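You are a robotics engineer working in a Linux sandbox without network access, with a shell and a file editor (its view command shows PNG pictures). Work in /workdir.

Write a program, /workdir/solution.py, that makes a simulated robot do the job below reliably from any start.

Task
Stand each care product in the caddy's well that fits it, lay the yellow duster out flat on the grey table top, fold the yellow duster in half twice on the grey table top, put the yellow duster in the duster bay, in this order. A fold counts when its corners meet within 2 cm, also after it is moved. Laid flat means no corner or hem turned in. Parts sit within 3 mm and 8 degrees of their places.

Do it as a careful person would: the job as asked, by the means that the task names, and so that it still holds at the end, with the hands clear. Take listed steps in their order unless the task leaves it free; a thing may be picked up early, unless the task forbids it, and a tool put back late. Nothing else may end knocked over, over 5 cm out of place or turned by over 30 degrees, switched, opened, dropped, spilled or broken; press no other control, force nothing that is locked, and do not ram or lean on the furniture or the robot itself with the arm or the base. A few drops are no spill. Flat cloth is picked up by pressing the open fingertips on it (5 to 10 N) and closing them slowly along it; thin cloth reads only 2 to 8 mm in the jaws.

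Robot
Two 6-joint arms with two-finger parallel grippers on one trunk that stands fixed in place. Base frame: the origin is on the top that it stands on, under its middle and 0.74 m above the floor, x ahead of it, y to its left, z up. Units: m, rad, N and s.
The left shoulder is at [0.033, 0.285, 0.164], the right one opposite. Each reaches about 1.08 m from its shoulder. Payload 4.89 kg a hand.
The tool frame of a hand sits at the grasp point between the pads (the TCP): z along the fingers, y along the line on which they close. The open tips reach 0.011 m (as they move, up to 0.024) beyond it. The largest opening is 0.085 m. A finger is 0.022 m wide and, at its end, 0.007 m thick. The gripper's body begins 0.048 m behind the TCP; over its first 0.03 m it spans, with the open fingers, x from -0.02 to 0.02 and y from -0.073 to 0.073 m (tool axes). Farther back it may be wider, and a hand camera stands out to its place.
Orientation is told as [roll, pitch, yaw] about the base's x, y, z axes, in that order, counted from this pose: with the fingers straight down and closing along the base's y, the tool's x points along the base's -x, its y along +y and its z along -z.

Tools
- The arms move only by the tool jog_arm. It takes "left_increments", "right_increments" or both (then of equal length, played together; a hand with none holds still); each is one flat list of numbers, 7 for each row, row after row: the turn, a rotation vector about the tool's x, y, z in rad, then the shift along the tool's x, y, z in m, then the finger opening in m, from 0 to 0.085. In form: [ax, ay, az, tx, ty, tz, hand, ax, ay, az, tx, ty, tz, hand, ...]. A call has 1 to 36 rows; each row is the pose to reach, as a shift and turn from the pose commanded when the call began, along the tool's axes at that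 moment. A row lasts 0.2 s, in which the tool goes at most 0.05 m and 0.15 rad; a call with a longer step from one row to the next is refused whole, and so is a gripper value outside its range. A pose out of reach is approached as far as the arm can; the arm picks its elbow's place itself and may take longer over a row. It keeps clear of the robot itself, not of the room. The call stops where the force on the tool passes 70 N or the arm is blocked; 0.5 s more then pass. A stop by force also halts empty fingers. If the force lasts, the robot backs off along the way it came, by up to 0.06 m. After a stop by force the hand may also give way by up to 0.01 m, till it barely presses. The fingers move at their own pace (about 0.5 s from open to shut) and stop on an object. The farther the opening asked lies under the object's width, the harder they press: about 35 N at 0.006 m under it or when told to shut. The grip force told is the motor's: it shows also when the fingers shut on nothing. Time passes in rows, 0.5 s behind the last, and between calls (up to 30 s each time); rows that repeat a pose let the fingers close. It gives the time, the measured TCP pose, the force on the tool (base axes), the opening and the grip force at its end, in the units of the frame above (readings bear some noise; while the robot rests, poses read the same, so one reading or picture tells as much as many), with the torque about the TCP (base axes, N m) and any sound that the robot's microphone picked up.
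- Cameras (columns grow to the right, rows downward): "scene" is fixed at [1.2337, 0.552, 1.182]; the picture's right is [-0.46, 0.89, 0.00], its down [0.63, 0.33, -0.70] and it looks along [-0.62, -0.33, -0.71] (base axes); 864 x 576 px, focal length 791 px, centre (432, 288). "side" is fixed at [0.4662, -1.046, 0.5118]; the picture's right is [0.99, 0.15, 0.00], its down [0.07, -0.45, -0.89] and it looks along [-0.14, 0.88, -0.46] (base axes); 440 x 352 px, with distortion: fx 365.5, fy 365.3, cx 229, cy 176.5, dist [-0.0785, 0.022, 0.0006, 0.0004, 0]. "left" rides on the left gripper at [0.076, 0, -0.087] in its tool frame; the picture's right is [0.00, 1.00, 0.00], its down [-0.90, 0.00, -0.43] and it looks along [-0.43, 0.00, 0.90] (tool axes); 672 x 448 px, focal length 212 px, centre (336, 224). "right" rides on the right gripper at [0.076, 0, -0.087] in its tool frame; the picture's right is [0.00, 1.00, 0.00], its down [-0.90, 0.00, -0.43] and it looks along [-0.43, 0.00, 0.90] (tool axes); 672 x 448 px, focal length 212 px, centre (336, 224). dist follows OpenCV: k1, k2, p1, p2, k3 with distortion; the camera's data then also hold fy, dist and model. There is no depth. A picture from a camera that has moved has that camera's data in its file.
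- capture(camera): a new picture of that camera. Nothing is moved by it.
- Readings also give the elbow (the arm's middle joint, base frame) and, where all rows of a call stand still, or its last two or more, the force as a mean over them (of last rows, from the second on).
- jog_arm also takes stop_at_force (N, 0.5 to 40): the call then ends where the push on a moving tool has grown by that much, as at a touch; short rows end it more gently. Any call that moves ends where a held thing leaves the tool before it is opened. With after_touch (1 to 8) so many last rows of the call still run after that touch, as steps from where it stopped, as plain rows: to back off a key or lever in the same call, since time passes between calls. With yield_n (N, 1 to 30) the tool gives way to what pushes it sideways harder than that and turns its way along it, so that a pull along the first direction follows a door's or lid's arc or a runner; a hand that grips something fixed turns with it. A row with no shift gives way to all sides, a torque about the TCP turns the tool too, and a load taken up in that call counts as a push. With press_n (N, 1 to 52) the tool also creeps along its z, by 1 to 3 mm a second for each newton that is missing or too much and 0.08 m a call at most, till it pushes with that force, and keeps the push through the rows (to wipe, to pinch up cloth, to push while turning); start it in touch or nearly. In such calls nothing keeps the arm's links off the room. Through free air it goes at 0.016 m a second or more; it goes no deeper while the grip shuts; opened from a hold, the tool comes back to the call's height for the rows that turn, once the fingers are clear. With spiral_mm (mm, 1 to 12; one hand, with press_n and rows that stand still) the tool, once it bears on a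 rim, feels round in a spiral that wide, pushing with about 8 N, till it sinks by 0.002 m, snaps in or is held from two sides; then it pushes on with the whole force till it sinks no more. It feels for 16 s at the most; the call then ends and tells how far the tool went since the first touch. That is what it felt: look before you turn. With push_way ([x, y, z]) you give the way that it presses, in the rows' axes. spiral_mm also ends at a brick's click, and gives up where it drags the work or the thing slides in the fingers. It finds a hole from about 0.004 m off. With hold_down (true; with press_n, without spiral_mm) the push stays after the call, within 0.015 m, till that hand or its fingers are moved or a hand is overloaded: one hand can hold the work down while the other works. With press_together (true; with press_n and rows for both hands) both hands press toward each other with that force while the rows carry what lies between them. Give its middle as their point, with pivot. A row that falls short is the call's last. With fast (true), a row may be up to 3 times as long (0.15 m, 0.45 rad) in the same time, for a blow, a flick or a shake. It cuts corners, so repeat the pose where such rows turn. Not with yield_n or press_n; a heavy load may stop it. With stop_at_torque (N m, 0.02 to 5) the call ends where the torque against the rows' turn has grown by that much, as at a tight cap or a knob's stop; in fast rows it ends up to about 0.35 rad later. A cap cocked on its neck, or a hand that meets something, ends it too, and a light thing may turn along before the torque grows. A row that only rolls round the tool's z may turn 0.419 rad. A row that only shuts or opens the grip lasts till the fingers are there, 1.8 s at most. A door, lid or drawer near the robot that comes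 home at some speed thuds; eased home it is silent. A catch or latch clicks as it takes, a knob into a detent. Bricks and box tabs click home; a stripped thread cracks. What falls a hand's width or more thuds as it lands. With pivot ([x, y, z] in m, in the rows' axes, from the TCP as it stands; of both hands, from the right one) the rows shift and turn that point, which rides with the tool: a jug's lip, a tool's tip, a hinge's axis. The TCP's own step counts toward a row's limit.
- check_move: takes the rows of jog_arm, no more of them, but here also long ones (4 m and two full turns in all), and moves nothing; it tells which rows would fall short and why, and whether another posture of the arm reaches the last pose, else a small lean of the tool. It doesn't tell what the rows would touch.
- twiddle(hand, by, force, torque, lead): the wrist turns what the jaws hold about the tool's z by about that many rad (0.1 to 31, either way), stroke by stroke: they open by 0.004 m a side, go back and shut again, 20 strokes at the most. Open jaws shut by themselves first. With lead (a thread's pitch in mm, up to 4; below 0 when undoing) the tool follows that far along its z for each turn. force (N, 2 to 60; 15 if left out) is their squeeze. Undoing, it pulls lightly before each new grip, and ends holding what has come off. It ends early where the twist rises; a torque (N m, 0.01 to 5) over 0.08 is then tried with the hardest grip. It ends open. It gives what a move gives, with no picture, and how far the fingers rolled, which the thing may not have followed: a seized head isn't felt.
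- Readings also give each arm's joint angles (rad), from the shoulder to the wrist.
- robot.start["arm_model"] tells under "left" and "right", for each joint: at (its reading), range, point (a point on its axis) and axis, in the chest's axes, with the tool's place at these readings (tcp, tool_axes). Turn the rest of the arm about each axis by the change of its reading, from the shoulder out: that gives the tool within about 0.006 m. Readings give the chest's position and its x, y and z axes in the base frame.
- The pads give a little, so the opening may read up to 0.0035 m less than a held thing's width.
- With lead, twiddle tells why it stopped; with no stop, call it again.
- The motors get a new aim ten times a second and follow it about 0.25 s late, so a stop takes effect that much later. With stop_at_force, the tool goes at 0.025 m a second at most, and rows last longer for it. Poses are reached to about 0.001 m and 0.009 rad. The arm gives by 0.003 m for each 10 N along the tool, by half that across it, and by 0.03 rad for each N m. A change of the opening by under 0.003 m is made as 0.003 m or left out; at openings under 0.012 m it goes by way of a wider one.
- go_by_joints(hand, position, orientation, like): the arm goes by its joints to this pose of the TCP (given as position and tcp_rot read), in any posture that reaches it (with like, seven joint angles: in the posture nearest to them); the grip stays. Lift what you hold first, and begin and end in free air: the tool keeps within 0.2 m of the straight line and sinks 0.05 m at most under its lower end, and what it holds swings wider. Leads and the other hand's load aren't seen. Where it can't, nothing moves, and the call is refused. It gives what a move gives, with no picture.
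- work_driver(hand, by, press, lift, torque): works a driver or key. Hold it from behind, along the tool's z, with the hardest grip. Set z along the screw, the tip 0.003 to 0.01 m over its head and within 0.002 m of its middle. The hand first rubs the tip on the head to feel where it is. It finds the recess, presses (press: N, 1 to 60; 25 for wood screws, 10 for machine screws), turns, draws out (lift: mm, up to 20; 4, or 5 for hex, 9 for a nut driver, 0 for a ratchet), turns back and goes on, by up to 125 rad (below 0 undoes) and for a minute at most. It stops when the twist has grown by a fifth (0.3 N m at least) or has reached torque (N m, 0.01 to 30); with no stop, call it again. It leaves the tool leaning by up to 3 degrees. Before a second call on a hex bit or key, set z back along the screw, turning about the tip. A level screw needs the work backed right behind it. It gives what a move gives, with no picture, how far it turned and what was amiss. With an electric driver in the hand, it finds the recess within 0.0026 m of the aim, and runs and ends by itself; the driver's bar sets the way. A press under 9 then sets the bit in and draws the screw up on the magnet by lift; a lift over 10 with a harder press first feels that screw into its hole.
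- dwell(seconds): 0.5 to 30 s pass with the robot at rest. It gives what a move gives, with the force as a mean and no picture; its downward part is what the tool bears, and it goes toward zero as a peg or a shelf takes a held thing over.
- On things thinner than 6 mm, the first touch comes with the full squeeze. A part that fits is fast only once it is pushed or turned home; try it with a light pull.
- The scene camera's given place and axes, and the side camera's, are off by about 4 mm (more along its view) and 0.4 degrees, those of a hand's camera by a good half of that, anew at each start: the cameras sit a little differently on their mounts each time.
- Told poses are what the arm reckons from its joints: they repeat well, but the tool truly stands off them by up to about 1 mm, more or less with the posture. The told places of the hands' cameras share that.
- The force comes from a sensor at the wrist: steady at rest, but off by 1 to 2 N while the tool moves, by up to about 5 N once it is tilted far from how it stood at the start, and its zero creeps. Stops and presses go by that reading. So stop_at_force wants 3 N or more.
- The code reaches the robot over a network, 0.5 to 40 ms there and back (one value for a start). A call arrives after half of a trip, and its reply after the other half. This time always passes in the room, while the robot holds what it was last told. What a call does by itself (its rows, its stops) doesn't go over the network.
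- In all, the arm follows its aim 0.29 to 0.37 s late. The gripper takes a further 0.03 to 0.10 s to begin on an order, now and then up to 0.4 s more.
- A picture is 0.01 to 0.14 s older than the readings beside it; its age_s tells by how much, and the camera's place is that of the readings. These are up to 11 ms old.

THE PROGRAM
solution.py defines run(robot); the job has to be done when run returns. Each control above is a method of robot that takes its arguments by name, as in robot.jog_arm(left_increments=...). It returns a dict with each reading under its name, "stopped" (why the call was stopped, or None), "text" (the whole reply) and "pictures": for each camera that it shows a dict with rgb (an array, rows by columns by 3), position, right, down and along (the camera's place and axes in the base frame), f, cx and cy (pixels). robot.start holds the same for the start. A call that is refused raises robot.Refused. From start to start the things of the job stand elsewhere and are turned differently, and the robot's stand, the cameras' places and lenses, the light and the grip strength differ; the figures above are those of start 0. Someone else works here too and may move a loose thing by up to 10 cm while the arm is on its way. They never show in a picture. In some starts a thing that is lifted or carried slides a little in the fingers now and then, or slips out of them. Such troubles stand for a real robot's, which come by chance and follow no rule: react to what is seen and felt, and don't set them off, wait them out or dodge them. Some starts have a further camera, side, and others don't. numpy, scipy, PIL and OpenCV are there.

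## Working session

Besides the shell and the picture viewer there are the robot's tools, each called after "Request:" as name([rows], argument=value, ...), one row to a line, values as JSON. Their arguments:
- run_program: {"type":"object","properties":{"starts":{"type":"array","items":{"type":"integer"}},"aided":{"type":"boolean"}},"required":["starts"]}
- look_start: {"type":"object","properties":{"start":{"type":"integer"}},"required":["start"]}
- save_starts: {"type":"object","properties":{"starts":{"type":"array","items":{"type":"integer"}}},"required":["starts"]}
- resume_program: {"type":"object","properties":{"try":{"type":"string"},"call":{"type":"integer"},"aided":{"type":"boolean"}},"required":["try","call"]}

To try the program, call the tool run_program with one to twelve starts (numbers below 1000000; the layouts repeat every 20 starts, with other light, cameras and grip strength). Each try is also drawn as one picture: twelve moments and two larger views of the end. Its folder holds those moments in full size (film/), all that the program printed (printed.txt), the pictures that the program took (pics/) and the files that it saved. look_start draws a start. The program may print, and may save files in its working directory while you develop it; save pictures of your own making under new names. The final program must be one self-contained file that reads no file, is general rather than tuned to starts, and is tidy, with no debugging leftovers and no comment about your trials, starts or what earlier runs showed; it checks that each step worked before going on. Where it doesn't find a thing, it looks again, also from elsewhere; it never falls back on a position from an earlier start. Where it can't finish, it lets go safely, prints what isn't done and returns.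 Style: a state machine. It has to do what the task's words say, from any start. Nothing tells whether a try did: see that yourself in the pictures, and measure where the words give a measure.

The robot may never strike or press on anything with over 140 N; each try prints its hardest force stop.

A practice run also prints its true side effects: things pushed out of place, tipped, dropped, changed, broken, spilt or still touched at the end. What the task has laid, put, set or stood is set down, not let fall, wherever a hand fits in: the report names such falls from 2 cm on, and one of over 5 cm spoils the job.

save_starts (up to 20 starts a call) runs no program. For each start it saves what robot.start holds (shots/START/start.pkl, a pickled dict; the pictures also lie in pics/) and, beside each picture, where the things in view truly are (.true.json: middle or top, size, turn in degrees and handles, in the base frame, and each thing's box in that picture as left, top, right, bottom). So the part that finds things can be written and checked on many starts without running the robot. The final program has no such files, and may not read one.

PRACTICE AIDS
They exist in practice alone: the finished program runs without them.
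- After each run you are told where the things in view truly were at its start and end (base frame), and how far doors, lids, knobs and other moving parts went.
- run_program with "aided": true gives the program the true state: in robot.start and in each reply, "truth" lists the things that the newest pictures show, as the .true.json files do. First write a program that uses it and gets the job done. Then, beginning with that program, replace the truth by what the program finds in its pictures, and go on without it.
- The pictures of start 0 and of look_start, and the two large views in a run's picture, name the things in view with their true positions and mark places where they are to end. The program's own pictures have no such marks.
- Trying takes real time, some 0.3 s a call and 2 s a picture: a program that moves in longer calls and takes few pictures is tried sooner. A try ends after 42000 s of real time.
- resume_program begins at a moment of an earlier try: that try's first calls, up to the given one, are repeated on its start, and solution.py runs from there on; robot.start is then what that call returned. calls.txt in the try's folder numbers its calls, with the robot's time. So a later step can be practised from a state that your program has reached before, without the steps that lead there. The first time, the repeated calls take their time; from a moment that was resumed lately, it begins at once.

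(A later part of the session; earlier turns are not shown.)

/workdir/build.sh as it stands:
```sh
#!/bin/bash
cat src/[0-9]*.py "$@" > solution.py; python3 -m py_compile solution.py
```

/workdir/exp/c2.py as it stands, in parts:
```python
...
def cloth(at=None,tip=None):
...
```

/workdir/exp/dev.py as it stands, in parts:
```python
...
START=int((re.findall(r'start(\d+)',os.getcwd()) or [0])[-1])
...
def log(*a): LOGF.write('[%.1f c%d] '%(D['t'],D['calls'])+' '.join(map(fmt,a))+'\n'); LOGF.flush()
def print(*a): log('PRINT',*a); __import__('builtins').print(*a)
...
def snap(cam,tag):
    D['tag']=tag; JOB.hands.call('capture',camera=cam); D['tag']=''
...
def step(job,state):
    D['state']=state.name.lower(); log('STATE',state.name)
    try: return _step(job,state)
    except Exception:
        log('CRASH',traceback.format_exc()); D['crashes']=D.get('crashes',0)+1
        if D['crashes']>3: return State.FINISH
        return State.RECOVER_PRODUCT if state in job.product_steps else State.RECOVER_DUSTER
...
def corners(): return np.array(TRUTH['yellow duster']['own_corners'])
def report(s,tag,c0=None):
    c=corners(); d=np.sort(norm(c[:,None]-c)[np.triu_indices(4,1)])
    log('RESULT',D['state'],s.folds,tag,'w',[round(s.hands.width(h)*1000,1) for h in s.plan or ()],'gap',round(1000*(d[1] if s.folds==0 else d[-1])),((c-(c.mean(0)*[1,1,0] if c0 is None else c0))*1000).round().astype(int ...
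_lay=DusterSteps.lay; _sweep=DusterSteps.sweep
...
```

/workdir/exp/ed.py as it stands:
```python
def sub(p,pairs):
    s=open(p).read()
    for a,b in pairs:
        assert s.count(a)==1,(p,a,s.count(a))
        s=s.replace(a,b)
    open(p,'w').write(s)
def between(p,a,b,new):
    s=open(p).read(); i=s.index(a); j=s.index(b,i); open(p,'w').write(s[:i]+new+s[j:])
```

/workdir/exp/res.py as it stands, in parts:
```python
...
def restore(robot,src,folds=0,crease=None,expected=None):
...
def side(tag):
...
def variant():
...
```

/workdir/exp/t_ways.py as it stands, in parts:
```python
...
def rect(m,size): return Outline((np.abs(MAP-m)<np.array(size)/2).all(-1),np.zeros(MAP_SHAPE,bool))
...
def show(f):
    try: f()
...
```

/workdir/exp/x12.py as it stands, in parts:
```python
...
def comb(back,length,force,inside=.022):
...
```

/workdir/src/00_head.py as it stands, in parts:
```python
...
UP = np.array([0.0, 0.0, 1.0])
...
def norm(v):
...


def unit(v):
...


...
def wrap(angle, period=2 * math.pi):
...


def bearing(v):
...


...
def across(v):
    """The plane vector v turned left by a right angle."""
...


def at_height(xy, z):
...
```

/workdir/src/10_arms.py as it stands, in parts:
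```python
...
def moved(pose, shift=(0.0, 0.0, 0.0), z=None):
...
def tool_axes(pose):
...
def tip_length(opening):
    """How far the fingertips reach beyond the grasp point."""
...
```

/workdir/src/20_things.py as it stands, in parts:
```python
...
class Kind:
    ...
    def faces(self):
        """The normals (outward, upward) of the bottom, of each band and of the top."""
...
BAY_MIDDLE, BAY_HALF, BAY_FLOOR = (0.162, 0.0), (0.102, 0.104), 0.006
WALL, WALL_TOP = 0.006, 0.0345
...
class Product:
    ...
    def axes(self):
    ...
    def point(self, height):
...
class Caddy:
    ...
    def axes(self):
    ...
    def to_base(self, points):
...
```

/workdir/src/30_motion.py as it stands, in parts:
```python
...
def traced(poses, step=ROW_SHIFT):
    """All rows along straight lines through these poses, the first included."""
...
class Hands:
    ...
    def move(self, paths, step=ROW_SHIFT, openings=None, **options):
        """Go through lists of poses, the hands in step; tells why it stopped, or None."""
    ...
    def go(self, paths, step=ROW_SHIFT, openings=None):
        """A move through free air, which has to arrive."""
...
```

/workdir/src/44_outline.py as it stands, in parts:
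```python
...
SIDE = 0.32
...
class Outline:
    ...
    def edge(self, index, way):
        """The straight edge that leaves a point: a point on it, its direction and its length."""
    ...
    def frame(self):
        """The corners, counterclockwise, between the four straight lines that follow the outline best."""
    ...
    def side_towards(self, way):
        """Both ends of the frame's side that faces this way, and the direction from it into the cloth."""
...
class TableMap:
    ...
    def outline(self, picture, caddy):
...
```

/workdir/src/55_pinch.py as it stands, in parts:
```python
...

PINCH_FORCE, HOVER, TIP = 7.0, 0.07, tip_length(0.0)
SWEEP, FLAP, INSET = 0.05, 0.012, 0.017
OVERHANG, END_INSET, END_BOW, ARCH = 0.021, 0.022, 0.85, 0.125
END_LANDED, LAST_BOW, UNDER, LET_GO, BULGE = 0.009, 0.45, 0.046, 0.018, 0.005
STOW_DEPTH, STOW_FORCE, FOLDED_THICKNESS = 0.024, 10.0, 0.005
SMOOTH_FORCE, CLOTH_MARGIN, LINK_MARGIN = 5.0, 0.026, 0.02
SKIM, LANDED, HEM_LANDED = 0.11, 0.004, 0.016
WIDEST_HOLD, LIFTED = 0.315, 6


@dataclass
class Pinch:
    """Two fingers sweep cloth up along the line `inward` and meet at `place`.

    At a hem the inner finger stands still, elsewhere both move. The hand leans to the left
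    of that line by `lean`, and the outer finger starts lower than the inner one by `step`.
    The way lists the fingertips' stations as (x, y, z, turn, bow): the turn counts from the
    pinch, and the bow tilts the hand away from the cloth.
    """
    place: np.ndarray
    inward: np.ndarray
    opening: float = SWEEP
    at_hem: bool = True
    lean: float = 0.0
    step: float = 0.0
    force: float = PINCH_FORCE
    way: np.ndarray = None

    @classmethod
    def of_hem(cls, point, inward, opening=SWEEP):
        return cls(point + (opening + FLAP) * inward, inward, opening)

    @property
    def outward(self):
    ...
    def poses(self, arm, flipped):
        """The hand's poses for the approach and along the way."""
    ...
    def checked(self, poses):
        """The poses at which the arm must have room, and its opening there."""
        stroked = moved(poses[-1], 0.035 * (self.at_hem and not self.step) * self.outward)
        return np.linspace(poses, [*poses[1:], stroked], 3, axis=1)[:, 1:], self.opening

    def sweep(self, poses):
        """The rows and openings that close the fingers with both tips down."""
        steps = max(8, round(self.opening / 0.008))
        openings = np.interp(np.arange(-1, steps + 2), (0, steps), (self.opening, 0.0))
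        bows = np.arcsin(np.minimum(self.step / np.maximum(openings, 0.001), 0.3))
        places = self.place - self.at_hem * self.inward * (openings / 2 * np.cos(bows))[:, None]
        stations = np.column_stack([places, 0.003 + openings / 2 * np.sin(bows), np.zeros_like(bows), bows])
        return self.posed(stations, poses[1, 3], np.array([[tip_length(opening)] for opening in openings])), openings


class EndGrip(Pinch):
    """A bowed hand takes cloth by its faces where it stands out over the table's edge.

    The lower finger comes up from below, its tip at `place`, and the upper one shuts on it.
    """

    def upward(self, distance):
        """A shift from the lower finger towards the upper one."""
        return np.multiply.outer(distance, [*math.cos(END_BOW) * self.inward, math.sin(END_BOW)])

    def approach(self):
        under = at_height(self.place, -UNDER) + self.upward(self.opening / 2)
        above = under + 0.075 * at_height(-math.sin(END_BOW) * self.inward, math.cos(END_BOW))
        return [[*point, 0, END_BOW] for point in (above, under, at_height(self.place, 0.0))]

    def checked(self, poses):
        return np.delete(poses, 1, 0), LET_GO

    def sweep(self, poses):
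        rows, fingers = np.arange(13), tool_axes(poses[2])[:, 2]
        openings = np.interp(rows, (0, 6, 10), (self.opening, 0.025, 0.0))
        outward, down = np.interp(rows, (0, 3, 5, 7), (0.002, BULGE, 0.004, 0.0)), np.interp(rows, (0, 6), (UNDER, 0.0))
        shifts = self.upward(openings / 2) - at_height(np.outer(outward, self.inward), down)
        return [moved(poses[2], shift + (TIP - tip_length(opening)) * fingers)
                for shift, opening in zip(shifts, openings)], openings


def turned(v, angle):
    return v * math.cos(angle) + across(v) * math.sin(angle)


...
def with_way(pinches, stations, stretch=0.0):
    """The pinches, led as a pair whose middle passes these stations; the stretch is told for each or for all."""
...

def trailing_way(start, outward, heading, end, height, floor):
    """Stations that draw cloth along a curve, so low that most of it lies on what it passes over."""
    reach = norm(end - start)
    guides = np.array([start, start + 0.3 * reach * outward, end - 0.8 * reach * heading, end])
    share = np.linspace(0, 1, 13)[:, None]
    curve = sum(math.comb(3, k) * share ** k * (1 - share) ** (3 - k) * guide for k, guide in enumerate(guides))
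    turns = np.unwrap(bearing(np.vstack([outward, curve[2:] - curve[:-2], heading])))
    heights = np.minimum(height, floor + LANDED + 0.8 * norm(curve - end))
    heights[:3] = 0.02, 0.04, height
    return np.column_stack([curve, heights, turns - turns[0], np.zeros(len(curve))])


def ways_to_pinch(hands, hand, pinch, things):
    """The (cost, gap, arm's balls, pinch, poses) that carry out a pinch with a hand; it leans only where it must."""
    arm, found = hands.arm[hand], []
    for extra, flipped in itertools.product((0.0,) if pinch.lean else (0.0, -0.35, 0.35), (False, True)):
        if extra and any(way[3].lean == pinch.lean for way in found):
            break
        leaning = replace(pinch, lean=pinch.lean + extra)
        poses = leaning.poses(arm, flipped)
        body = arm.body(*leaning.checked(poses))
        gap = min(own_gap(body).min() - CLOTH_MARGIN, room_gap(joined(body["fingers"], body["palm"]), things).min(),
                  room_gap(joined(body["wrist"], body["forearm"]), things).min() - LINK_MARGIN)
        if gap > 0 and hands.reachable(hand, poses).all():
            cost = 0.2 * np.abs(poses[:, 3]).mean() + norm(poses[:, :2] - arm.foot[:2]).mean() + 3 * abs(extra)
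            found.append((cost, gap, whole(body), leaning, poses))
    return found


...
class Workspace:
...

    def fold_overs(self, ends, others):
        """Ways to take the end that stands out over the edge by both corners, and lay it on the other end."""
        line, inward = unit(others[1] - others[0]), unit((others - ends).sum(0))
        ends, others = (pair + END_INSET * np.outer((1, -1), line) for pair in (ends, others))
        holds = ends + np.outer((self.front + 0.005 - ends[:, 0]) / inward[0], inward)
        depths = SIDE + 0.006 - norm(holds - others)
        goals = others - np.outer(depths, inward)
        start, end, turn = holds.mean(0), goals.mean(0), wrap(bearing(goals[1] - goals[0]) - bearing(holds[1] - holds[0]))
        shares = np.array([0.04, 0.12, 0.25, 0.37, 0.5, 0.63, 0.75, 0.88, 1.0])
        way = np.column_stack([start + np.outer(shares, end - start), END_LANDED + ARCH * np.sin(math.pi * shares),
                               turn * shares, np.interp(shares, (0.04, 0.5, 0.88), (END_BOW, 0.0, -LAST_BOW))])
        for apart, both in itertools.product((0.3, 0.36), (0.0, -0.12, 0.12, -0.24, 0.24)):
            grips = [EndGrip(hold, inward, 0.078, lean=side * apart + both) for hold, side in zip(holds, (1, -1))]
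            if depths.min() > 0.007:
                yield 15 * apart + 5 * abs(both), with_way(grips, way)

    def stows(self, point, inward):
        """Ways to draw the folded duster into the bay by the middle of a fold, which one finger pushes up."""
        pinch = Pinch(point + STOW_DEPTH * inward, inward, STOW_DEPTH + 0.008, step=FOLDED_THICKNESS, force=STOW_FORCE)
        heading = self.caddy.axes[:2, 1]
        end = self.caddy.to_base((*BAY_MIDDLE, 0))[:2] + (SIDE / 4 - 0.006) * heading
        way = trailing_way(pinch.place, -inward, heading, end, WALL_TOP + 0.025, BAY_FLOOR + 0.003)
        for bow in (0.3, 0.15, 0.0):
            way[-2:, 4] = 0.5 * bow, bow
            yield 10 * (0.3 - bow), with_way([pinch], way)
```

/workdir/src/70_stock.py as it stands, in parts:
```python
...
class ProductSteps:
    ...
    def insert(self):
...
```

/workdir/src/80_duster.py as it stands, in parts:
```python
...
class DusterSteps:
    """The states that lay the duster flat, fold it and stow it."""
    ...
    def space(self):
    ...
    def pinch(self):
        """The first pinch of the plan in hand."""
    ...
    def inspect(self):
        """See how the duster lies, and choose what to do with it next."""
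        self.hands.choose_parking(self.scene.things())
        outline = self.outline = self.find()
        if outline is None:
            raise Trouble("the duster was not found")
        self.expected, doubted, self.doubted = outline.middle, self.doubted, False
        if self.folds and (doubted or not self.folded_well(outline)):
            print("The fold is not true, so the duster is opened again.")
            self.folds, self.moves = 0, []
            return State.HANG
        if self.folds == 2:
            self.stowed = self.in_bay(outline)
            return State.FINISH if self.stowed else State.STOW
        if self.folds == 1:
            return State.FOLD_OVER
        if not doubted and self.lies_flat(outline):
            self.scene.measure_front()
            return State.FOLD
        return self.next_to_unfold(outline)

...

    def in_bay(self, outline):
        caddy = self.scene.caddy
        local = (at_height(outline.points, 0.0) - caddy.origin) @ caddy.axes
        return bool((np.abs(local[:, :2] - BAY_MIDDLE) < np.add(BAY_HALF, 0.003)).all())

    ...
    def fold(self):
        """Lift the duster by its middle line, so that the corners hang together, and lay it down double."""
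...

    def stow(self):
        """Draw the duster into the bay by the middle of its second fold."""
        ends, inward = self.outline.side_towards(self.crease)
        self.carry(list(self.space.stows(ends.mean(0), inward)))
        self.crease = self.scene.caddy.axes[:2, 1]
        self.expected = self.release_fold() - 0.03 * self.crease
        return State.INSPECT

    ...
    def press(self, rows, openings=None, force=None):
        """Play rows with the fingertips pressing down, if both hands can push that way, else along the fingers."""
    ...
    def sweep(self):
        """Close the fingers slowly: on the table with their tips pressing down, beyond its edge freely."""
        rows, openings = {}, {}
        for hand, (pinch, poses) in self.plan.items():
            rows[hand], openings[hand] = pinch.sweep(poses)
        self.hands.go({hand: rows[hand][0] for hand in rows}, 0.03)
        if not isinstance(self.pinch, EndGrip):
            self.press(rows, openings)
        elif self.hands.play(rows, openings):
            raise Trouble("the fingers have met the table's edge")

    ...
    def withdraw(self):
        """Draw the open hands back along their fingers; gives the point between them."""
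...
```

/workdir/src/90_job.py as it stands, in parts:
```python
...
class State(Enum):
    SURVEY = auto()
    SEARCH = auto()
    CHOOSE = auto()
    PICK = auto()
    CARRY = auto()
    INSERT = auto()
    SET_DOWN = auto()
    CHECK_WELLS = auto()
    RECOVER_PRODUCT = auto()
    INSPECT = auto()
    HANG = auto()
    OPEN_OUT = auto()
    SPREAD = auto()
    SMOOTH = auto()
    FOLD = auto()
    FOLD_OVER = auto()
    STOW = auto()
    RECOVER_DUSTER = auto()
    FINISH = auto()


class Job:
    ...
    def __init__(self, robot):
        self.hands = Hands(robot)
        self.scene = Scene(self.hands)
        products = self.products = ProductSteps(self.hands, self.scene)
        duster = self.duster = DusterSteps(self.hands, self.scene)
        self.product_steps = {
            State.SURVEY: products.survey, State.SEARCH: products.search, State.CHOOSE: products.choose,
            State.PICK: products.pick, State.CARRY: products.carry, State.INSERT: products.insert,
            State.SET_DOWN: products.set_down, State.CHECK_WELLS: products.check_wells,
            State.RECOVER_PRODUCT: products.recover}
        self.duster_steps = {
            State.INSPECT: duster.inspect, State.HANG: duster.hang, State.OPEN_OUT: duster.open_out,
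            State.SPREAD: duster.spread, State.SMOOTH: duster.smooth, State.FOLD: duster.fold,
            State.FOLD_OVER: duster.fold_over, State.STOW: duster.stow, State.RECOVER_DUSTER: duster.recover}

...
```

View /workdir/v/g.png

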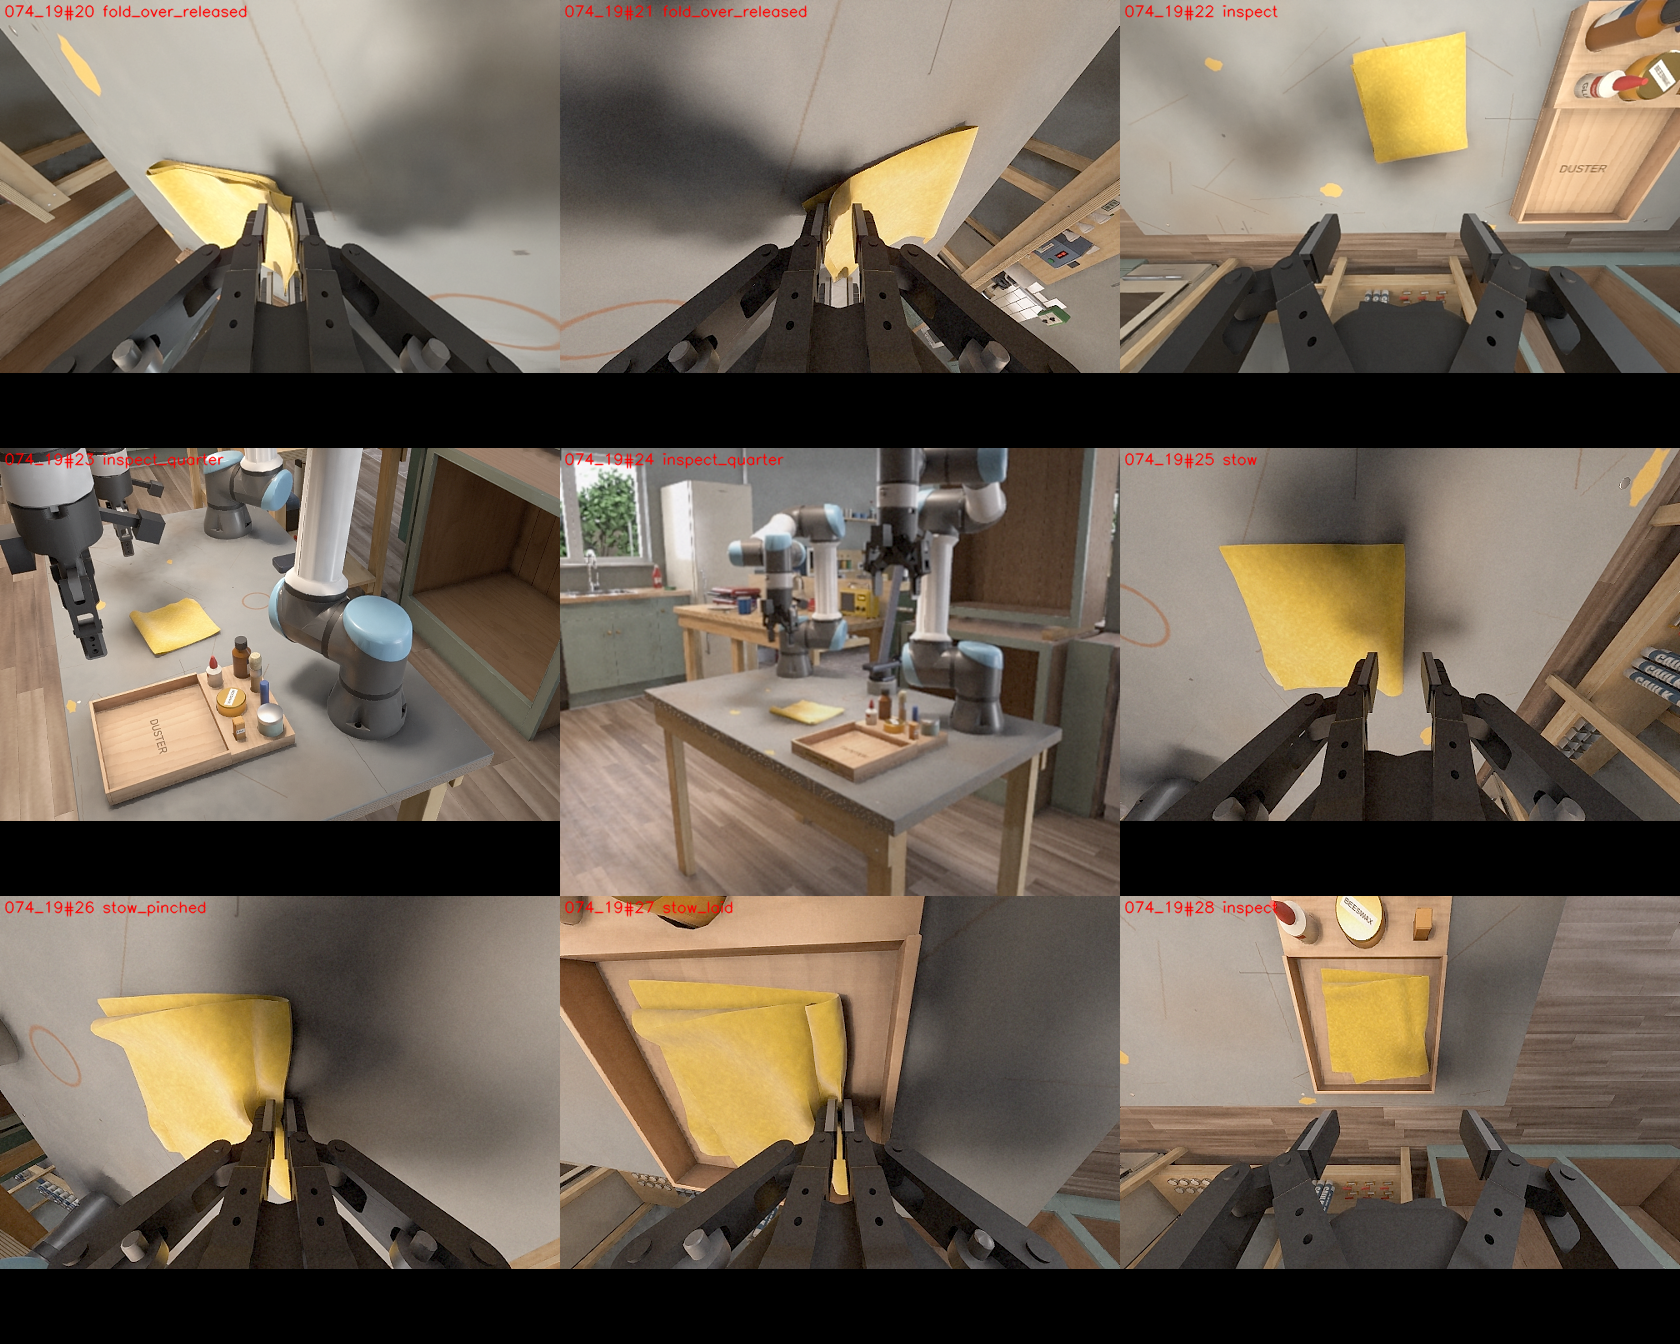

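```bash
cd /workdir; rm -rf old/src_steppinch; cp -r src old/src_steppinch; python3 - <<'E'
import sys; sys.path.insert(0,'exp')
from ed import *
P='src/55_pinch.py'
between(P,"PINCH_FORCE, HOVER","@dataclass\nclass Pinch",'''PINCH_FORCE, HOVER, TIP = 7.0, 0.07, tip_length(0.0)
SWEEP, FLAP, INSET = 0.05, 0.012, 0.017
SKIM, LANDED, HEM_LANDED = 0.11, 0.004, 0.016
WIDEST_HOLD, LIFTED = 0.315, 6
SMOOTH_FORCE, CLOTH_MARGIN, LINK_MARGIN = 5.0, 0.026, 0.02
OVERHANG, EDGE_GAP, EDGE_BOW, LET_GO = 0.021, 0.005, 0.85, 0.018
END_INSET, ARCH, END_LANDED, LAST_BOW = 0.022, 0.125, 0.009, 0.45
SLIDE_DEPTH, SLIDE_FORCE, SLIDE_SPAN, TRAIL = 0.045, 7.0, 0.08, 0.1


''')
sub(P,[("""    At a hem the inner finger stands still, elsewhere both move. The hand leans to the left
    of that line by `lean`, and the outer finger starts lower than the inner one by `step`.
    The way lists the fingertips' stations as (x, y, z, turn, bow): the turn counts from the
    pinch, and the bow tilts the hand away from the cloth.
""","""    At a hem the inner finger stands still, elsewhere both move. The hand leans to the left
    of that line by `lean`. The way lists the fingertips' stations as (x, y, z, turn, bow):
    the turn counts from the pinch, and the bow tilts the hand away from the cloth.
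"""),("    step: float = 0.0\n",""),("0.035 * (self.at_hem and not self.step) * self.outward","0.035 * self.at_hem * self.outward"),
("""        bows = np.arcsin(np.minimum(self.step / np.maximum(openings, 0.001), 0.3))
        places = self.place - self.at_hem * self.inward * (openings / 2 * np.cos(bows))[:, None]
        stations = np.column_stack([places, 0.003 + openings / 2 * np.sin(bows), np.zeros_like(bows), bows])
""","""        stations = np.array([[*self.place - self.at_hem * self.inward * opening / 2, 0.003, 0, 0] for opening in openings])
""")])
between(P,"class EndGrip","def turned",'''class EdgeGrip(Pinch):
    """A bowed hand takes cloth by its faces where it stands out over the table's edge.

    TRACK tells for each row of the closing (row, opening, how far out from `place`, height) of the lower
    fingertip. For an end that droops, it comes up from below before the upper finger shuts on it.
    """
    TRACK = np.array([(0, 0.078, 0.002, -0.046), (3, 0.052, 0.007, -0.023), (6, 0.025, 0.002, 0.0),
                      (7, 0.019, 0.0, 0.0), (10, 0.0, 0.0, 0.0), (12, 0.0, 0.0, 0.0)])

    @classmethod
    def at(cls, place, inward, lean=0.0):
        return cls(place, inward, cls.TRACK[0, 1], lean=lean)

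    def middles(self, rows):
        """The openings at these rows, and the points between the fingertips."""
        openings, outward, heights = (np.interp(rows, self.TRACK[:, 0], column) for column in self.TRACK.T[1:])
        inward = openings / 2 * math.cos(EDGE_BOW) - outward
        return openings, at_height(self.place + np.outer(inward, self.inward), heights + openings / 2 * math.sin(EDGE_BOW))

    def approach(self):
        first, last = self.middles(self.TRACK[[0, -1], 0])[1]
        above = first + 0.075 * at_height(-math.sin(EDGE_BOW) * self.inward, math.cos(EDGE_BOW))
        return [[*point, 0, EDGE_BOW] for point in (above, first, last)]

    def checked(self, poses):
        return np.delete(poses, 1, 0), LET_GO

    def sweep(self, poses):
        openings, middles = self.middles(np.arange(self.TRACK[-1, 0] + 1))
        shifts = middles - middles[-1] + np.outer([TIP - tip_length(o) for o in openings], tool_axes(poses[2])[:, 2])
        return [moved(poses[2], shift) for shift in shifts], openings


class FoldGrip(EdgeGrip):
    """For a fold that stands out, the upper fingertip comes straight down, so that it drags no layer."""
    TRACK = np.array([(0, 0.052, 0.031, -0.012), (4, 0.025, 0.014, -0.011), (6, 0.015, 0.007, -0.008),
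                      (8, 0.006, 0.001, -0.003), (9, 0.0, -0.001, -0.001), (11, 0.0, -0.001, -0.001)])


''')
between(P,"def trailing_way","def ways_to_pinch",'''def trailing_way(start, outward, heading, end, height, floor):
    """Stations that draw cloth along a curve, so low that most of it lies on what it passes over and trails behind."""
    first, last = start - TRAIL * outward, end - TRAIL * heading
    guides = np.array([first, first + 0.02 * outward, last - 0.75 * norm(last - first) * heading, last])
    share = np.linspace(0, 1, 201)[:, None] ** 2
    tail = sum(math.comb(3, k) * share ** k * (1 - share) ** (3 - k) * guide for k, guide in enumerate(guides))
    headings = unit(np.vstack([outward, tail[2:] - tail[:-2], heading]))
    lead = tail + TRAIL * headings
    gone = np.concatenate([[0], np.cumsum(norm(np.diff(lead, axis=0)))])
    turns = np.unwrap(bearing(headings))
    heights = np.minimum.reduce([0.02 + 0.5 * gone, floor + LANDED + 0.8 * (gone[-1] - gone), np.full(len(gone), height)])
    bows = np.interp(gone, (0, 0.15), (EDGE_BOW, 0.0))
    chosen = np.searchsorted(gone, np.linspace(0, gone[-1], 16)).clip(max=len(gone) - 1)
    return np.column_stack([lead, heights, turns - turns[0], bows])[chosen]


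''')
sub(P,[("holds = ends + np.outer((self.front + 0.005 - ends[:, 0]) / inward[0], inward)","holds = self.at_edge(ends, inward)"),
("(END_BOW, 0.0, -LAST_BOW)","(EDGE_BOW, 0.0, -LAST_BOW)"),
("EndGrip(hold, inward, 0.078, lean=side * apart + both)","EdgeGrip.at(hold, inward, side * apart + both)"),
("    def fold_overs(self","""    def at_edge(self, points, inward):
        \"\"\"Where lines from these points into the cloth come to the table's edge.\"\"\"
        return points + np.multiply.outer((self.front + EDGE_GAP - points[..., 0]) / inward[0], inward)

    def fold_overs(self""")])
s=open(P).read(); i=s.index("    def stows(self"); 
open(P,'w').write(s[:i]+'''    def slides(self, point, inward):
        """Ways to press two fingertips on the folded duster and draw its fold out over the table's edge."""
        end = [self.front + OVERHANG - 0.004 - SLIDE_DEPTH, point[1], 0, wrap(-bearing(-inward)), 0]
        yield 0.0, [Pinch(point + SLIDE_DEPTH * inward, across(inward), SLIDE_SPAN, False, force=SLIDE_FORCE,
                          way=np.array([end]))]

    def stows(self, point, inward):
        """Ways to take the duster by the middle of the fold that stands out, and draw it into the bay."""
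        hold, heading = self.at_edge(point, inward), self.caddy.axes[:2, 1]
        end = self.caddy.to_base((*BAY_MIDDLE, 0))[:2] + (SIDE / 4 + 0.004 - norm(point - hold)) * heading
        way = trailing_way(hold, -inward, heading, end, WALL_TOP + 0.025, BAY_FLOOR + 0.003)
        for bow in (0.45, 0.3, 0.15, 0.0):
            yield 10 * (0.45 - bow), with_way([FoldGrip.at(hold, inward)], np.maximum(way, [-np.inf] * 4 + [bow]))


''')
P='src/80_duster.py'
sub(P,[("isinstance(self.pinch, EndGrip)","isinstance(self.pinch, EdgeGrip)"),
("""            return State.FINISH if self.stowed else State.STOW
""","""            return State.FINISH if self.stowed else State.STOW if self.stands_out(outline) else State.SLIDE
"""),
("    def in_bay(self",'''    def stands_out(self, outline):
        """Whether the fold lies far enough over the table's edge to be taken by its faces."""
        ends, inward = outline.side_towards(self.crease)
        return inward[0] < -0.95 and ends[:, 0].mean() - self.scene.table[1, 0] > 0.011

    def in_bay(self'''),
('''    def stow(self):
        """Draw the duster into the bay by the middle of its second fold."""
''','''    def slide(self):
        """Press on the folded duster and draw it to the table's edge, the second fold ahead."""
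        ends, inward = self.outline.side_towards(self.crease)
        self.approach(list(self.space.slides(ends.mean(0), inward)))
        (hand, (pinch, poses)), = self.plan.items()
        self.hands.go({hand: moved(poses[1], (0.008 + tip_length(pinch.opening) - TIP) * UP)}, 0.02)
        rows = traced([self.hands.aim[hand], self.hands.aim[hand] + poses[3] - poses[2]], 0.01)
        self.press({hand: [rows[0]] * 3 + list(rows)})
        self.crease = np.array([1.0, 0.0])
        self.expected = self.withdraw() - 0.04 * self.crease
        return State.INSPECT

    def stow(self):
        """Draw the duster into the bay by the middle of its second fold."""
''')])
P='src/90_job.py'
sub(P,[("    STOW = auto()","    SLIDE = auto()\n    STOW = auto()"),("State.FOLD_OVER: duster.fold_over, State.STOW: duster.stow, State.RECOVER_DUSTER: duster.recover}","State.FOLD_OVER: duster.fold_over, State.SLIDE: duster.slide, State.STOW: duster.stow,\n            State.RECOVER_DUSTER: duster.recover}")])
E
./build.sh; cat exp/t_ways.py; cat exp/mock2.py | head -60
```

```text
import glob,pickle,json,numpy as np,time,math,sys
exec(compile(''.join(open(f).read() for f in sorted(glob.glob('/workdir/src/[0-9]*.py'))),'src','exec'),globals())
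class R: pass
def rect(m,size): return Outline((np.abs(MAP-m)<np.array(size)/2).all(-1),np.zeros(MAP_SHAPE,bool))
class Got(Exception): pass
def approach(s,options):
    t=time.process_time(); p=best_plan(s.hands,options,s.scene.things()); raise Got(p,time.process_time()-t)
DusterSteps.approach=approach
def show(f):
    try: f()
    except Got as g:
        p,t=g.args
        if not p: return 'NONE(%.0fs)'%t,None
        q=[x for x,_ in p.values()]; w=np.mean([x.way[-1] for x in q],0)
        return '%s[%s|%.2f,%.2f t%.1f b%.1f]%s'%(''.join(h[0] for h in p),','.join('%.2g'%x.lean for x in q),w[0],w[1],w[3],w[4],'(%.0fs)'%t if t>2 else ''),p
for k in map(int,sys.argv[1:]) if sys.argv[1:] else range(20):
    r=R(); r.start=pickle.load(open(f'/workdir/shots/{k}/start.pkl','rb')); H=Hands(r)
    T={t['name']:t for f in glob.glob(f'/workdir/shots/{k}/**/*.true.json',recursive=True) for t in json.load(open(f))['things']}
    top=np.array(T['grey table top']['top'][:2]) if 'grey table top' in T else np.array(T['oak caddy']['centre'][:2])-(.135,.33)
    sc=Scene(H); sc.table=np.array([top-TABLE_SIZE/2,top+TABLE_SIZE/2]); sc.caddy=Caddy(at_height(top+(0.03,0.33),0.),0.); sc.seated=list(KINDS); H.choose_parking(sc.things())
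    d=DusterSteps(H,sc); m=d.space.middle; out=[]; x,y=np.eye(2)
    for h in (x,-x):
        d.outline=rect(m,(.326,.326)); d.heading=h; d.moves=[]; out.append('S'+show(d.spread)[0])
        d.moves=[State.SPREAD]; out.append('M'+show(d.smooth)[0])
    t,p=show(d.fold); out.append('F1'+t)
    if p:
        d.plan=p; c=p['left'][0].outward; mid=np.mean([q.way[-1,:2] for q,_ in p.values()],0)-.055*c
        d.outline=rect(mid,.33-.165*np.abs(c.round())); d.folds=1; t,p=show(d.fold_over); out.append('F2'+t)
    if p:
        d.plan=p; d.crease=c=p['left'][0].outward; mid=np.mean([q.way[-1,:2] for q,_ in p.values()],0)+.065*c
        d.outline=rect(mid,(.165,.165)); d.folds=2; out.append('ST'+show(d.stow)[0])
    print(k,m.round(2),' '.join(out),flush=True)
exec(open('/workdir/exp/mock.py').read().split("for c in cs:")[0])
V={"look":1}; rb.pic=cs[-1]; TRUTH.update(cs[-1]['truth']); DusterSteps.changed=lambda *a:0
du.outline=rect((.38,0),(.32,.32)); print(JOB.step(State.FOLD),du.crease,du.expected); sc.measure_front(); sc.table[1,0]=.6
du.outline=rect((.46,0),(.33,.165)); print(JOB.step(State.FOLD_OVER),du.crease,du.expected)
du.outline=rect((.38,0),(.16,.16)); print(JOB.step(State.STOW),du.crease,du.expected); stack(du,'x') if 'stack' in globals() else 0
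```

```bash
cd /workdir; python3 - <<'E'
import sys; sys.path.insert(0,'exp')
from ed import *
sub('exp/t_ways.py',[("        d.outline=rect(mid,(.165,.165)); d.folds=2; out.append('ST'+show(d.stow)[0])\n",
"""        d.outline=rect(mid,(.165,.165)); d.folds=2; t,p=show(d.slide); out.append('SL'+t)
    if p:
        d.crease=x; d.outline=rect((sc.table[1,0]+.017-.083,mid[1]),(.165,.165)); t,p=show(d.stow); out.append('ST'+t)
        if p and len(sys.argv)==2: print(next(iter(p.values()))[0].way.round(3))
""")])
E
time python3 exp/t_ways.py 19; time python3 exp/t_ways.py
```

```text
[[ 6.050e-01 -1.000e-03  2.000e-02  0.000e+00  8.500e-01]
 [ 6.000e-01  3.500e-02  3.800e-02  3.630e-01  6.440e-01]
 [ 5.850e-01  6.300e-02  5.400e-02  6.820e-01  4.630e-01]
 [ 5.600e-01  8.500e-02  6.000e-02  1.019e+00  3.000e-01]
 [ 5.250e-01  1.000e-01  6.000e-02  1.399e+00  3.000e-01]
 [ 4.950e-01  1.020e-01  6.000e-02  1.700e+00  3.000e-01]
 [ 4.620e-01  1.030e-01  6.000e-02  2.011e+00  3.000e-01]
 [ 4.490e-01  1.340e-01  6.000e-02  1.991e+00  3.000e-01]
 [ 4.430e-01  1.680e-01  6.000e-02  1.919e+00  3.000e-01]
 [ 4.390e-01  2.010e-01  6.000e-02  1.853e+00  3.000e-01]
 [ 4.370e-01  2.350e-01  6.000e-02  1.792e+00  3.000e-01]
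 [ 4.360e-01  2.730e-01  6.000e-02  1.732e+00  3.000e-01]
 [ 4.360e-01  3.070e-01  6.000e-02  1.684e+00  3.000e-01]
 [ 4.370e-01  3.400e-01  6.000e-02  1.642e+00  3.000e-01]
 [ 4.390e-01  3.710e-01  4.000e-02  1.606e+00  3.000e-01]
 [ 4.420e-01  4.040e-01  1.300e-02  1.571e+00  3.000e-01]]
19 [0.38 0.  ] Slr[0,0|0.28,0.00 t0.0 b0.0] Mrl[0,0|0.56,0.00 t0.0 b0.0] Srl[0,0|0.47,0.00 t0.0 b0.0] Mlr[0,0|0.19,0.00 t0.0 b0.0] F1rl[0,0|0.46,0.06 t0.0 b0.6] F2rl[0.3,-0.3|0.32,-0.00 t0.0 b-0.5] SLr[0|0.57,-0.00 t0.0 b0.0] STl[-0.35|0.44,0.40 t1.6 b0.3]
0 [0.38 0.  ] Slr[0,0|0.28,0.00 t0.0 b0.0] Mrl[0,0|0.56,0.00 t0.0 b0.0] Srl[0,0|0.47,0.00 t0.0 b0.0] Mlr[0,0|0.19,0.00 t0.0 b0.0] F1rl[0,0|0.46,0.06 t0.0 b0.6] F2rl[0.3,-0.3|0.32,-0.00 t0.0 b-0.5] SLr[0|0.57,-0.00 t0.0 b0.0] STl[-0.35|0.44,0.45 t1.6 b0.3]
1 [ 0.38 -0.05] Slr[0,0|0.28,-0.05 t0.0 b0.0] Mrl[0,0|0.56,-0.05 t0.0 b0.0] Srl[0,0|0.47,-0.05 t0.0 b0.0] Mlr[0,0.35|0.19,-0.05 t0.0 b0.0] F1rl[0,0|0.46,0.06 t0.0 b0.6] F2rl[0.3,-0.3|0.32,-0.00 t0.0 b-0.5] SLr[0|0.57,-0.00 t0.0 b0.0] STl[-0.35|0.44,0.35 t1.6 b0.3]
2 [0.38 0.  ] Slr[0,0|0.28,0.00 t0.0 b0.0] Mrl[0,0|0.56,0.00 t0.0 b0.0] Srl[0,0|0.47,0.00 t0.0 b0.0] Mlr[0,0|0.19,0.00 t0.0 b0.0] F1rl[0,0|0.46,0.06 t0.0 b0.6] F2rl[0.3,-0.3|0.32,-0.00 t0.0 b-0.5] SLr[0|0.57,-0.00 t0.0 b0.0] STl[-0.35|0.44,0.40 t1.6 b0.3]
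3 [0.38 0.  ] Slr[0,0|0.28,0.00 t0.0 b0.0] Mrl[0,0|0.56,0.00 t0.0 b0.0] Srl[0,0|0.47,0.00 t0.0 b0.0] Mlr[0,0|0.19,0.00 t0.0 b0.0] F1rl[0,0|0.46,0.06 t0.0 b0.6] F2rl[0.3,-0.3|0.32,-0.00 t0.0 b-0.5] SLr[0|0.57,-0.00 t0.0 b0.0] STl[-0.35|0.44,0.40 t1.6 b0.3]
4 [0.38 0.  ] Slr[0,0|0.28,0.00 t0.0 b0.0] Mrl[0,0|0.56,0.00 t0.0 b0.0] Srl[0,0|0.47,0.00 t0.0 b0.0] Mlr[0,0|0.19,0.00 t0.0 b0.0] F1rl[0,0|0.46,0.06 t0.0 b0.6] F2rl[0.3,-0.3|0.32,-0.00 t0.0 b-0.5] SLr[0|0.57,-0.00 t0.0 b0.0] STl[-0.35|0.44,0.50 t1.6 b0.3]
5 [ 0.38 -0.05] Slr[0,0|0.28,-0.05 t0.0 b0.0] Mrl[0,0|0.56,-0.05 t0.0 b0.0] Srl[0,0|0.47,-0.05 t0.0 b0.0] Mlr[0,0.35|0.19,-0.05 t0.0 b0.0] F1rl[0,0|0.46,0.06 t0.0 b0.6] F2rl[0.3,-0.3|0.32,-0.00 t0.0 b-0.5] SLr[0|0.57,-0.00 t0.0 b0.0] STl[-0.35|0.44,0.35 t1.6 b0.3]
6 [ 0.38 -0.1 ] Slr[0,0|0.28,-0.10 t0.0 b0.0] Mrl[0,0|0.56,-0.10 t0.0 b0.0] Srl[0,0|0.47,-0.10 t0.0 b0.0] Mlr[0,0.35|0.19,-0.10 t0.0 b0.0] F1rl[0,0|0.46,0.02 t0.0 b0.6] F2rl[0.3,-0.3|0.32,-0.04 t0.0 b-0.5] SLr[0|0.57,-0.04 t0.0 b0.0] STr[0.35|0.44,0.30 t1.6 b0.1]
7 [0.38 0.  ] Slr[0,0|0.28,0.00 t0.0 b0.0] Mrl[0,0|0.56,0.00 t0.0 b0.0] Srl[0,0|0.47,0.00 t0.0 b0.0] Mlr[0,0|0.19,0.00 t0.0 b0.0] F1rl[0,0|0.46,0.06 t0.0 b0.6] F2rl[0.3,-0.3|0.32,-0.00 t0.0 b-0.5] SLr[0|0.57,-0.00 t0.0 b0.0] STl[-0.35|0.44,0.40 t1.6 b0.3]
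8 [0.38 0.  ] Slr[0,0|0.28,0.00 t0.0 b0.0] Mrl[0,0|0.56,0.00 t0.0 b0.0] Srl[0,0|0.47,0.00 t0.0 b0.0] Mlr[0,0|0.19,0.00 t0.0 b0.0] F1rl[0,0|0.46,0.06 t0.0 b0.6] F2rl[0.3,-0.3|0.32,-0.00 t0.0 b-0.5] SLr[0|0.57,-0.00 t0.0 b0.0] STl[-0.35|0.44,0.40 t1.6 b0.3]
9 [0.38 0.  ] Slr[0,0|0.28,0.00 t0.0 b0.0] Mrl[0,0|0.56,0.00 t0.0 b0.0] Srl[0,0|0.47,0.00 t0.0 b0.0] Mlr[0,0|0.19,0.00 t0.0 b0.0] F1rl[0,0|0.46,0.06 t0.0 b0.6] F2rl[0.3,-0.3|0.32,-0.00 t0.0 b-0.5] SLr[0|0.57,-0.00 t0.0 b0.0] STl[-0.35|0.44,0.50 t1.6 b0.3]
10 [0.38 0.  ] Slr[0,0|0.28,0.00 t0.0 b0.0] Mrl[0,0|0.56,0.00 t0.0 b0.0] Srl[0,0|0.47,0.00 t0.0 b0.0] Mlr[0,0|0.19,0.00 t0.0 b0.0] F1rl[0,0|0.46,0.06 t0.0 b0.6] F2rl[0.3,-0.3|0.32,-0.00 t0.0 b-0.5] SLr[0|0.57,-0.00 t0.0 b0.0] STl[-0.35|0.44,0.50 t1.6 b0.3]
11 [ 0.33 -0.05] Slr[0,0|0.23,-0.05 t0.0 b0.0] Mrl[0,0|0.51,-0.05 t0.0 b0.0] Srl[0,0|0.42,-0.05 t0.0 b0.0] Mlr[0,0.35|0.14,-0.05 t0.0 b0.0] F1rl[0,0|0.41,0.06 t0.0 b0.6] F2rl[0.3,-0.3|0.26,-0.00 t0.0 b-0.5] SLr[0|0.52,-0.00 t0.0 b0.0] STr[0.35|0.39,0.35 t1.6 b0.0]
12 [0.38 0.  ] Slr[0,0|0.28,0.00 t0.0 b0.0] Mrl[0,0|0.56,0.00 t0.0 b0.0] Srl[0,0|0.47,0.00 t0.0 b0.0] Mlr[0,0|0.19,0.00 t0.0 b0.0] F1rl[0,0|0.46,0.06 t0.0 b0.6] F2rl[0.3,-0.3|0.32,-0.00 t0.0 b-0.5] SLr[0|0.57,-0.00 t0.0 b0.0] STl[-0.35|0.44,0.50 t1.6 b0.3]
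13 [0.38 0.  ] Slr[0,0|0.28,0.00 t0.0 b0.0] Mrl[0,0|0.56,0.00 t0.0 b0.0] Srl[0,0|0.47,0.00 t0.0 b0.0] Mlr[0,0|0.19,0.00 t0.0 b0.0] F1rl[0,0|0.46,0.06 t0.0 b0.6] F2rl[0.3,-0.3|0.32,-0.00 t0.0 b-0.5] SLr[0|0.57,-0.00 t0.0 b0.0] STl[-0.35|0.44,0.40 t1.6 b0.3]
14 [0.38 0.  ] Slr[0,0|0.28,0.00 t0.0 b0.0] Mrl[0,0|0.56,0.00 t0.0 b0.0] Srl[0,0|0.47,0.00 t0.0 b0.0] Mlr[0,0|0.19,0.00 t0.0 b0.0] F1rl[0,0|0.46,0.06 t0.0 b0.6] F2rl[0.3,-0.3|0.32,-0.00 t0.0 b-0.5] SLr[0|0.57,-0.00 t0.0 b0.0] STl[-0.35|0.44,0.50 t1.6 b0.3]
15 [0.38 0.  ] Slr[0,0|0.28,0.00 t0.0 b0.0] Mrl[0,0|0.56,0.00 t0.0 b0.0] Srl[0,0|0.47,0.00 t0.0 b0.0] Mlr[0,0|0.19,0.00 t0.0 b0.0] F1rl[0,0|0.46,0.06 t0.0 b0.6] F2rl[0.3,-0.3|0.32,-0.00 t0.0 b-0.5] SLr[0|0.57,-0.00 t0.0 b0.0] STl[-0.35|0.44,0.40 t1.6 b0.3]
16 [0.38 0.  ] Slr[0,0|0.28,0.00 t0.0 b0.0] Mrl[0,0|0.56,0.00 t0.0 b0.0] Srl[0,0|0.47,0.00 t0.0 b0.0] Mlr[0,0|0.19,0.00 t0.0 b0.0] F1rl[0,0|0.46,0.06 t0.0 b0.6] F2rl[0.3,-0.3|0.32,-0.00 t0.0 b-0.5] SLr[0|0.57,-0.00 t0.0 b0.0] STl[-0.35|0.44,0.50 t1.6 b0.3]
17 [0.38 0.  ] Slr[0,0|0.28,0.00 t0.0 b0.0] Mrl[0,0|0.56,0.00 t0.0 b0.0] Srl[0,0|0.47,0.00 t0.0 b0.0] Mlr[0,0|0.19,0.00 t0.0 b0.0] F1rl[0,0|0.46,0.06 t0.0 b0.6] F2rl[0.3,-0.3|0.32,-0.00 t0.0 b-0.5] SLr[0|0.57,-0.00 t0.0 b0.0] STl[-0.35|0.44,0.40 t1.6 b0.3]
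18 [0.38 0.  ] Slr[0,0|0.28,0.00 t0.0 b0.0] Mrl[0,0|0.56,0.00 t0.0 b0.0] Srl[0,0|0.47,0.00 t0.0 b0.0] Mlr[0,0|0.19,0.00 t0.0 b0.0] F1rl[0,0|0.46,0.06 t0.0 b0.6] F2rl[0.3,-0.3|0.32,-0.00 t0.0 b-0.5] SLr[0|0.57,-0.00 t0.0 b0.0] STl[-0.35|0.44,0.50 t1.6 b0.3]
19 [0.38 0.  ] Slr[0,0|0.28,0.00 t0.0 b0.0] Mrl[0,0|0.56,0.00 t0.0 b0.0] Srl[0,0|0.47,0.00 t0.0 b0.0] Mlr[0,0|0.19,0.00 t0.0 b0.0] F1rl[0,0|0.46,0.06 t0.0 b0.6] F2rl[0.3,-0.3|0.32,-0.00 t0.0 b-0.5] SLr[0|0.57,-0.00 t0.0 b0.0] STl[-0.35|0.44,0.40 t1.6 b0.3]
real	0m0.931s
user	0m0.950s
sys	0m0.103s

real	0m7.647s
user	0m7.624s
sys	0m0.220s
```

```bash
cd /workdir; cat > exp/x21.py <<'E'
def stack(s,tag):
    k=corners(); c=k.mean(0)[:2]; o=s.outline; u=-o.side_towards(s.crease)[1]; n=across(u)*np.sign((c-o.middle)@across(u))
    order=[3,1,0,2] if START==19 else np.argsort(k[:,2]); a=k[order,:2]@u; b=k[order,:2]@n
    log('RESULT STACK',tag,'order',order,'along',((a-a[:2].mean())*1000).round(),'side',((b-b[:2].mean())*1000).round(),'z',(k[order,2]*1000).round(),'gap',round(1000*norm(k[:,None]-k).max()),'sides',(o.sides*1000).round(),'dent',round(o.dent*1000),'top',TRUTH['yellow duster'].get('top_z'),'frame',o.frame.round(3))
_rel=DusterSteps.withdraw
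def withdraw(s):
    if D['state'] in ('slide','stow'):
        for h in s.plan: snap(h,'released')
        report(s,'released')
    return _rel(s)
DusterSteps.withdraw=withdraw
def lay(s,lacking):
    if D['state']!='stow': return _lay(s,lacking)
    (h,(p,q)),=s.plan.items(); snap('scene','lifted'); report(s,'lifted')
    for a,b in ((LIFTED,10),(10,13),(13,99)):
        s.hands.go({h:q[a:b]},0.028); snap('scene','on'); report(s,'on')
    snap(h,'laid')
DusterSteps.lay=lay
def run(robot):
    global V
    V=variant(); globals().update({k:v for k,v in V.items() if k.isupper()})
    restore(robot,'062_start%d'%START,0,None,np.array([.375,0.])); s=JOB.duster; s.moves=[State.SMOOTH]
    st=State.INSPECT
    for _ in range(14):
        if st in (State.HANG,State.FINISH): break
        was=st; st=JOB.step(st)
        if was is State.INSPECT and s.folds==2: stack(s,st.name)
    side('end')
E
cat >> exp/mock2.py <<'E'

du.crease=np.array([1.,0]); du.outline=rect((.38,0),(.16,.16)); print(JOB.step(State.SLIDE),du.crease,du.expected)
du.outline=rect((.535,0),(.166,.16)); print(JOB.step(State.STOW),du.crease,du.expected)
E
sed -i '/(.38,0),(.16,.16)); print(JOB.step(State.STOW)/d' exp/mock2.py
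echo "a=1" > exp/queue.txt; ./build.sh exp/dev.py exp/res.py exp/x21.py; PYTHONPATH=$PYTHONPATH:/workdir python3 exp/mock2.py; cat exp/queue.txt
```

```text
State.INSPECT [-0.  1.] [0.461      0.01877127]
State.INSPECT [ 1. -0.] [ 3.71865281e-01 -5.55111512e-17]
State.INSPECT [1. 0.] [ 5.32000000e-01 -1.19885324e-16]
State.INSPECT [0. 1.] [0.43363694 0.47777058]
a=1
```

Request:
resume_program(try="062_start19", call=172, aided=true)

```text
start 19: the program ran to its end; ended at 376 s after 36 calls; force stops 0; side effects: none; picture: runs/078_start19/film.png
truly, at the start (base frame, m): oak oil bottle middle [0.39, -0.302, 0.053], turned -90.0 degrees; touch-up paint pot middle [0.503, -0.133, 0.03], turned -31.0 degrees; wax brush middle [0.332, -0.246, 0.053], turned 77.0 degrees; scratch pen middle [0.276, -0.241, 0.038], turned 125.0 degrees; beeswax tin middle [0.123, -0.178, 0.022], turned 69.0 degrees; glue bottle middle [0.195, -0.288, 0.044], turned 85.0 degrees; wax filler stick middle [0.469, -0.42, 0.03], turned -134.0 degrees; yellow duster middle [0.408, -0.003, 0.016], its own corners [[0.422, -0.109, 0.001], [0.369, 0.0, 0.001], [0.432, 0.117, 0.001], [0.494, -0.067, 0.001]], 32% lying open; grey table top top [0.25, 0.0, 0.0], turned 90.0 degrees; duster bay top [0.442, 0.33, 0.006], turned 90.0 degrees; oak caddy middle [0.385, 0.33, 0.017], turned 90.0 degrees
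truly, at the end (base frame, m): oak oil bottle middle [0.251, 0.249, 0.059], turned -89.0 degrees; touch-up paint pot middle [0.255, 0.408, 0.036], turned -30.0 degrees; wax brush middle [0.242, 0.305, 0.059], turned 18.0 degrees; scratch pen middle [0.242, 0.349, 0.044], turned 6.0 degrees; beeswax tin middle [0.302, 0.33, 0.028], turned 55.0 degrees; glue bottle middle [0.311, 0.256, 0.05], turned 39.0 degrees; wax filler stick middle [0.313, 0.403, 0.036], turned -180.0 degrees; yellow duster middle [0.529, -0.023, 0.004], its own corners [[0.454, -0.1, 0.004], [0.457, -0.095, 0.002], [0.454, -0.1, 0.01], [0.444, -0.099, 0.002]], 27% lying open; grey table top top [0.25, 0.0, 0.0], turned 90.0 degrees; duster bay top [0.442, 0.33, 0.006], turned 90.0 degrees; oak caddy middle [0.385, 0.33, 0.017], turned 90.0 degrees
stow: the duster cannot be reached
The fold is not true, so the duster is opened again.
```

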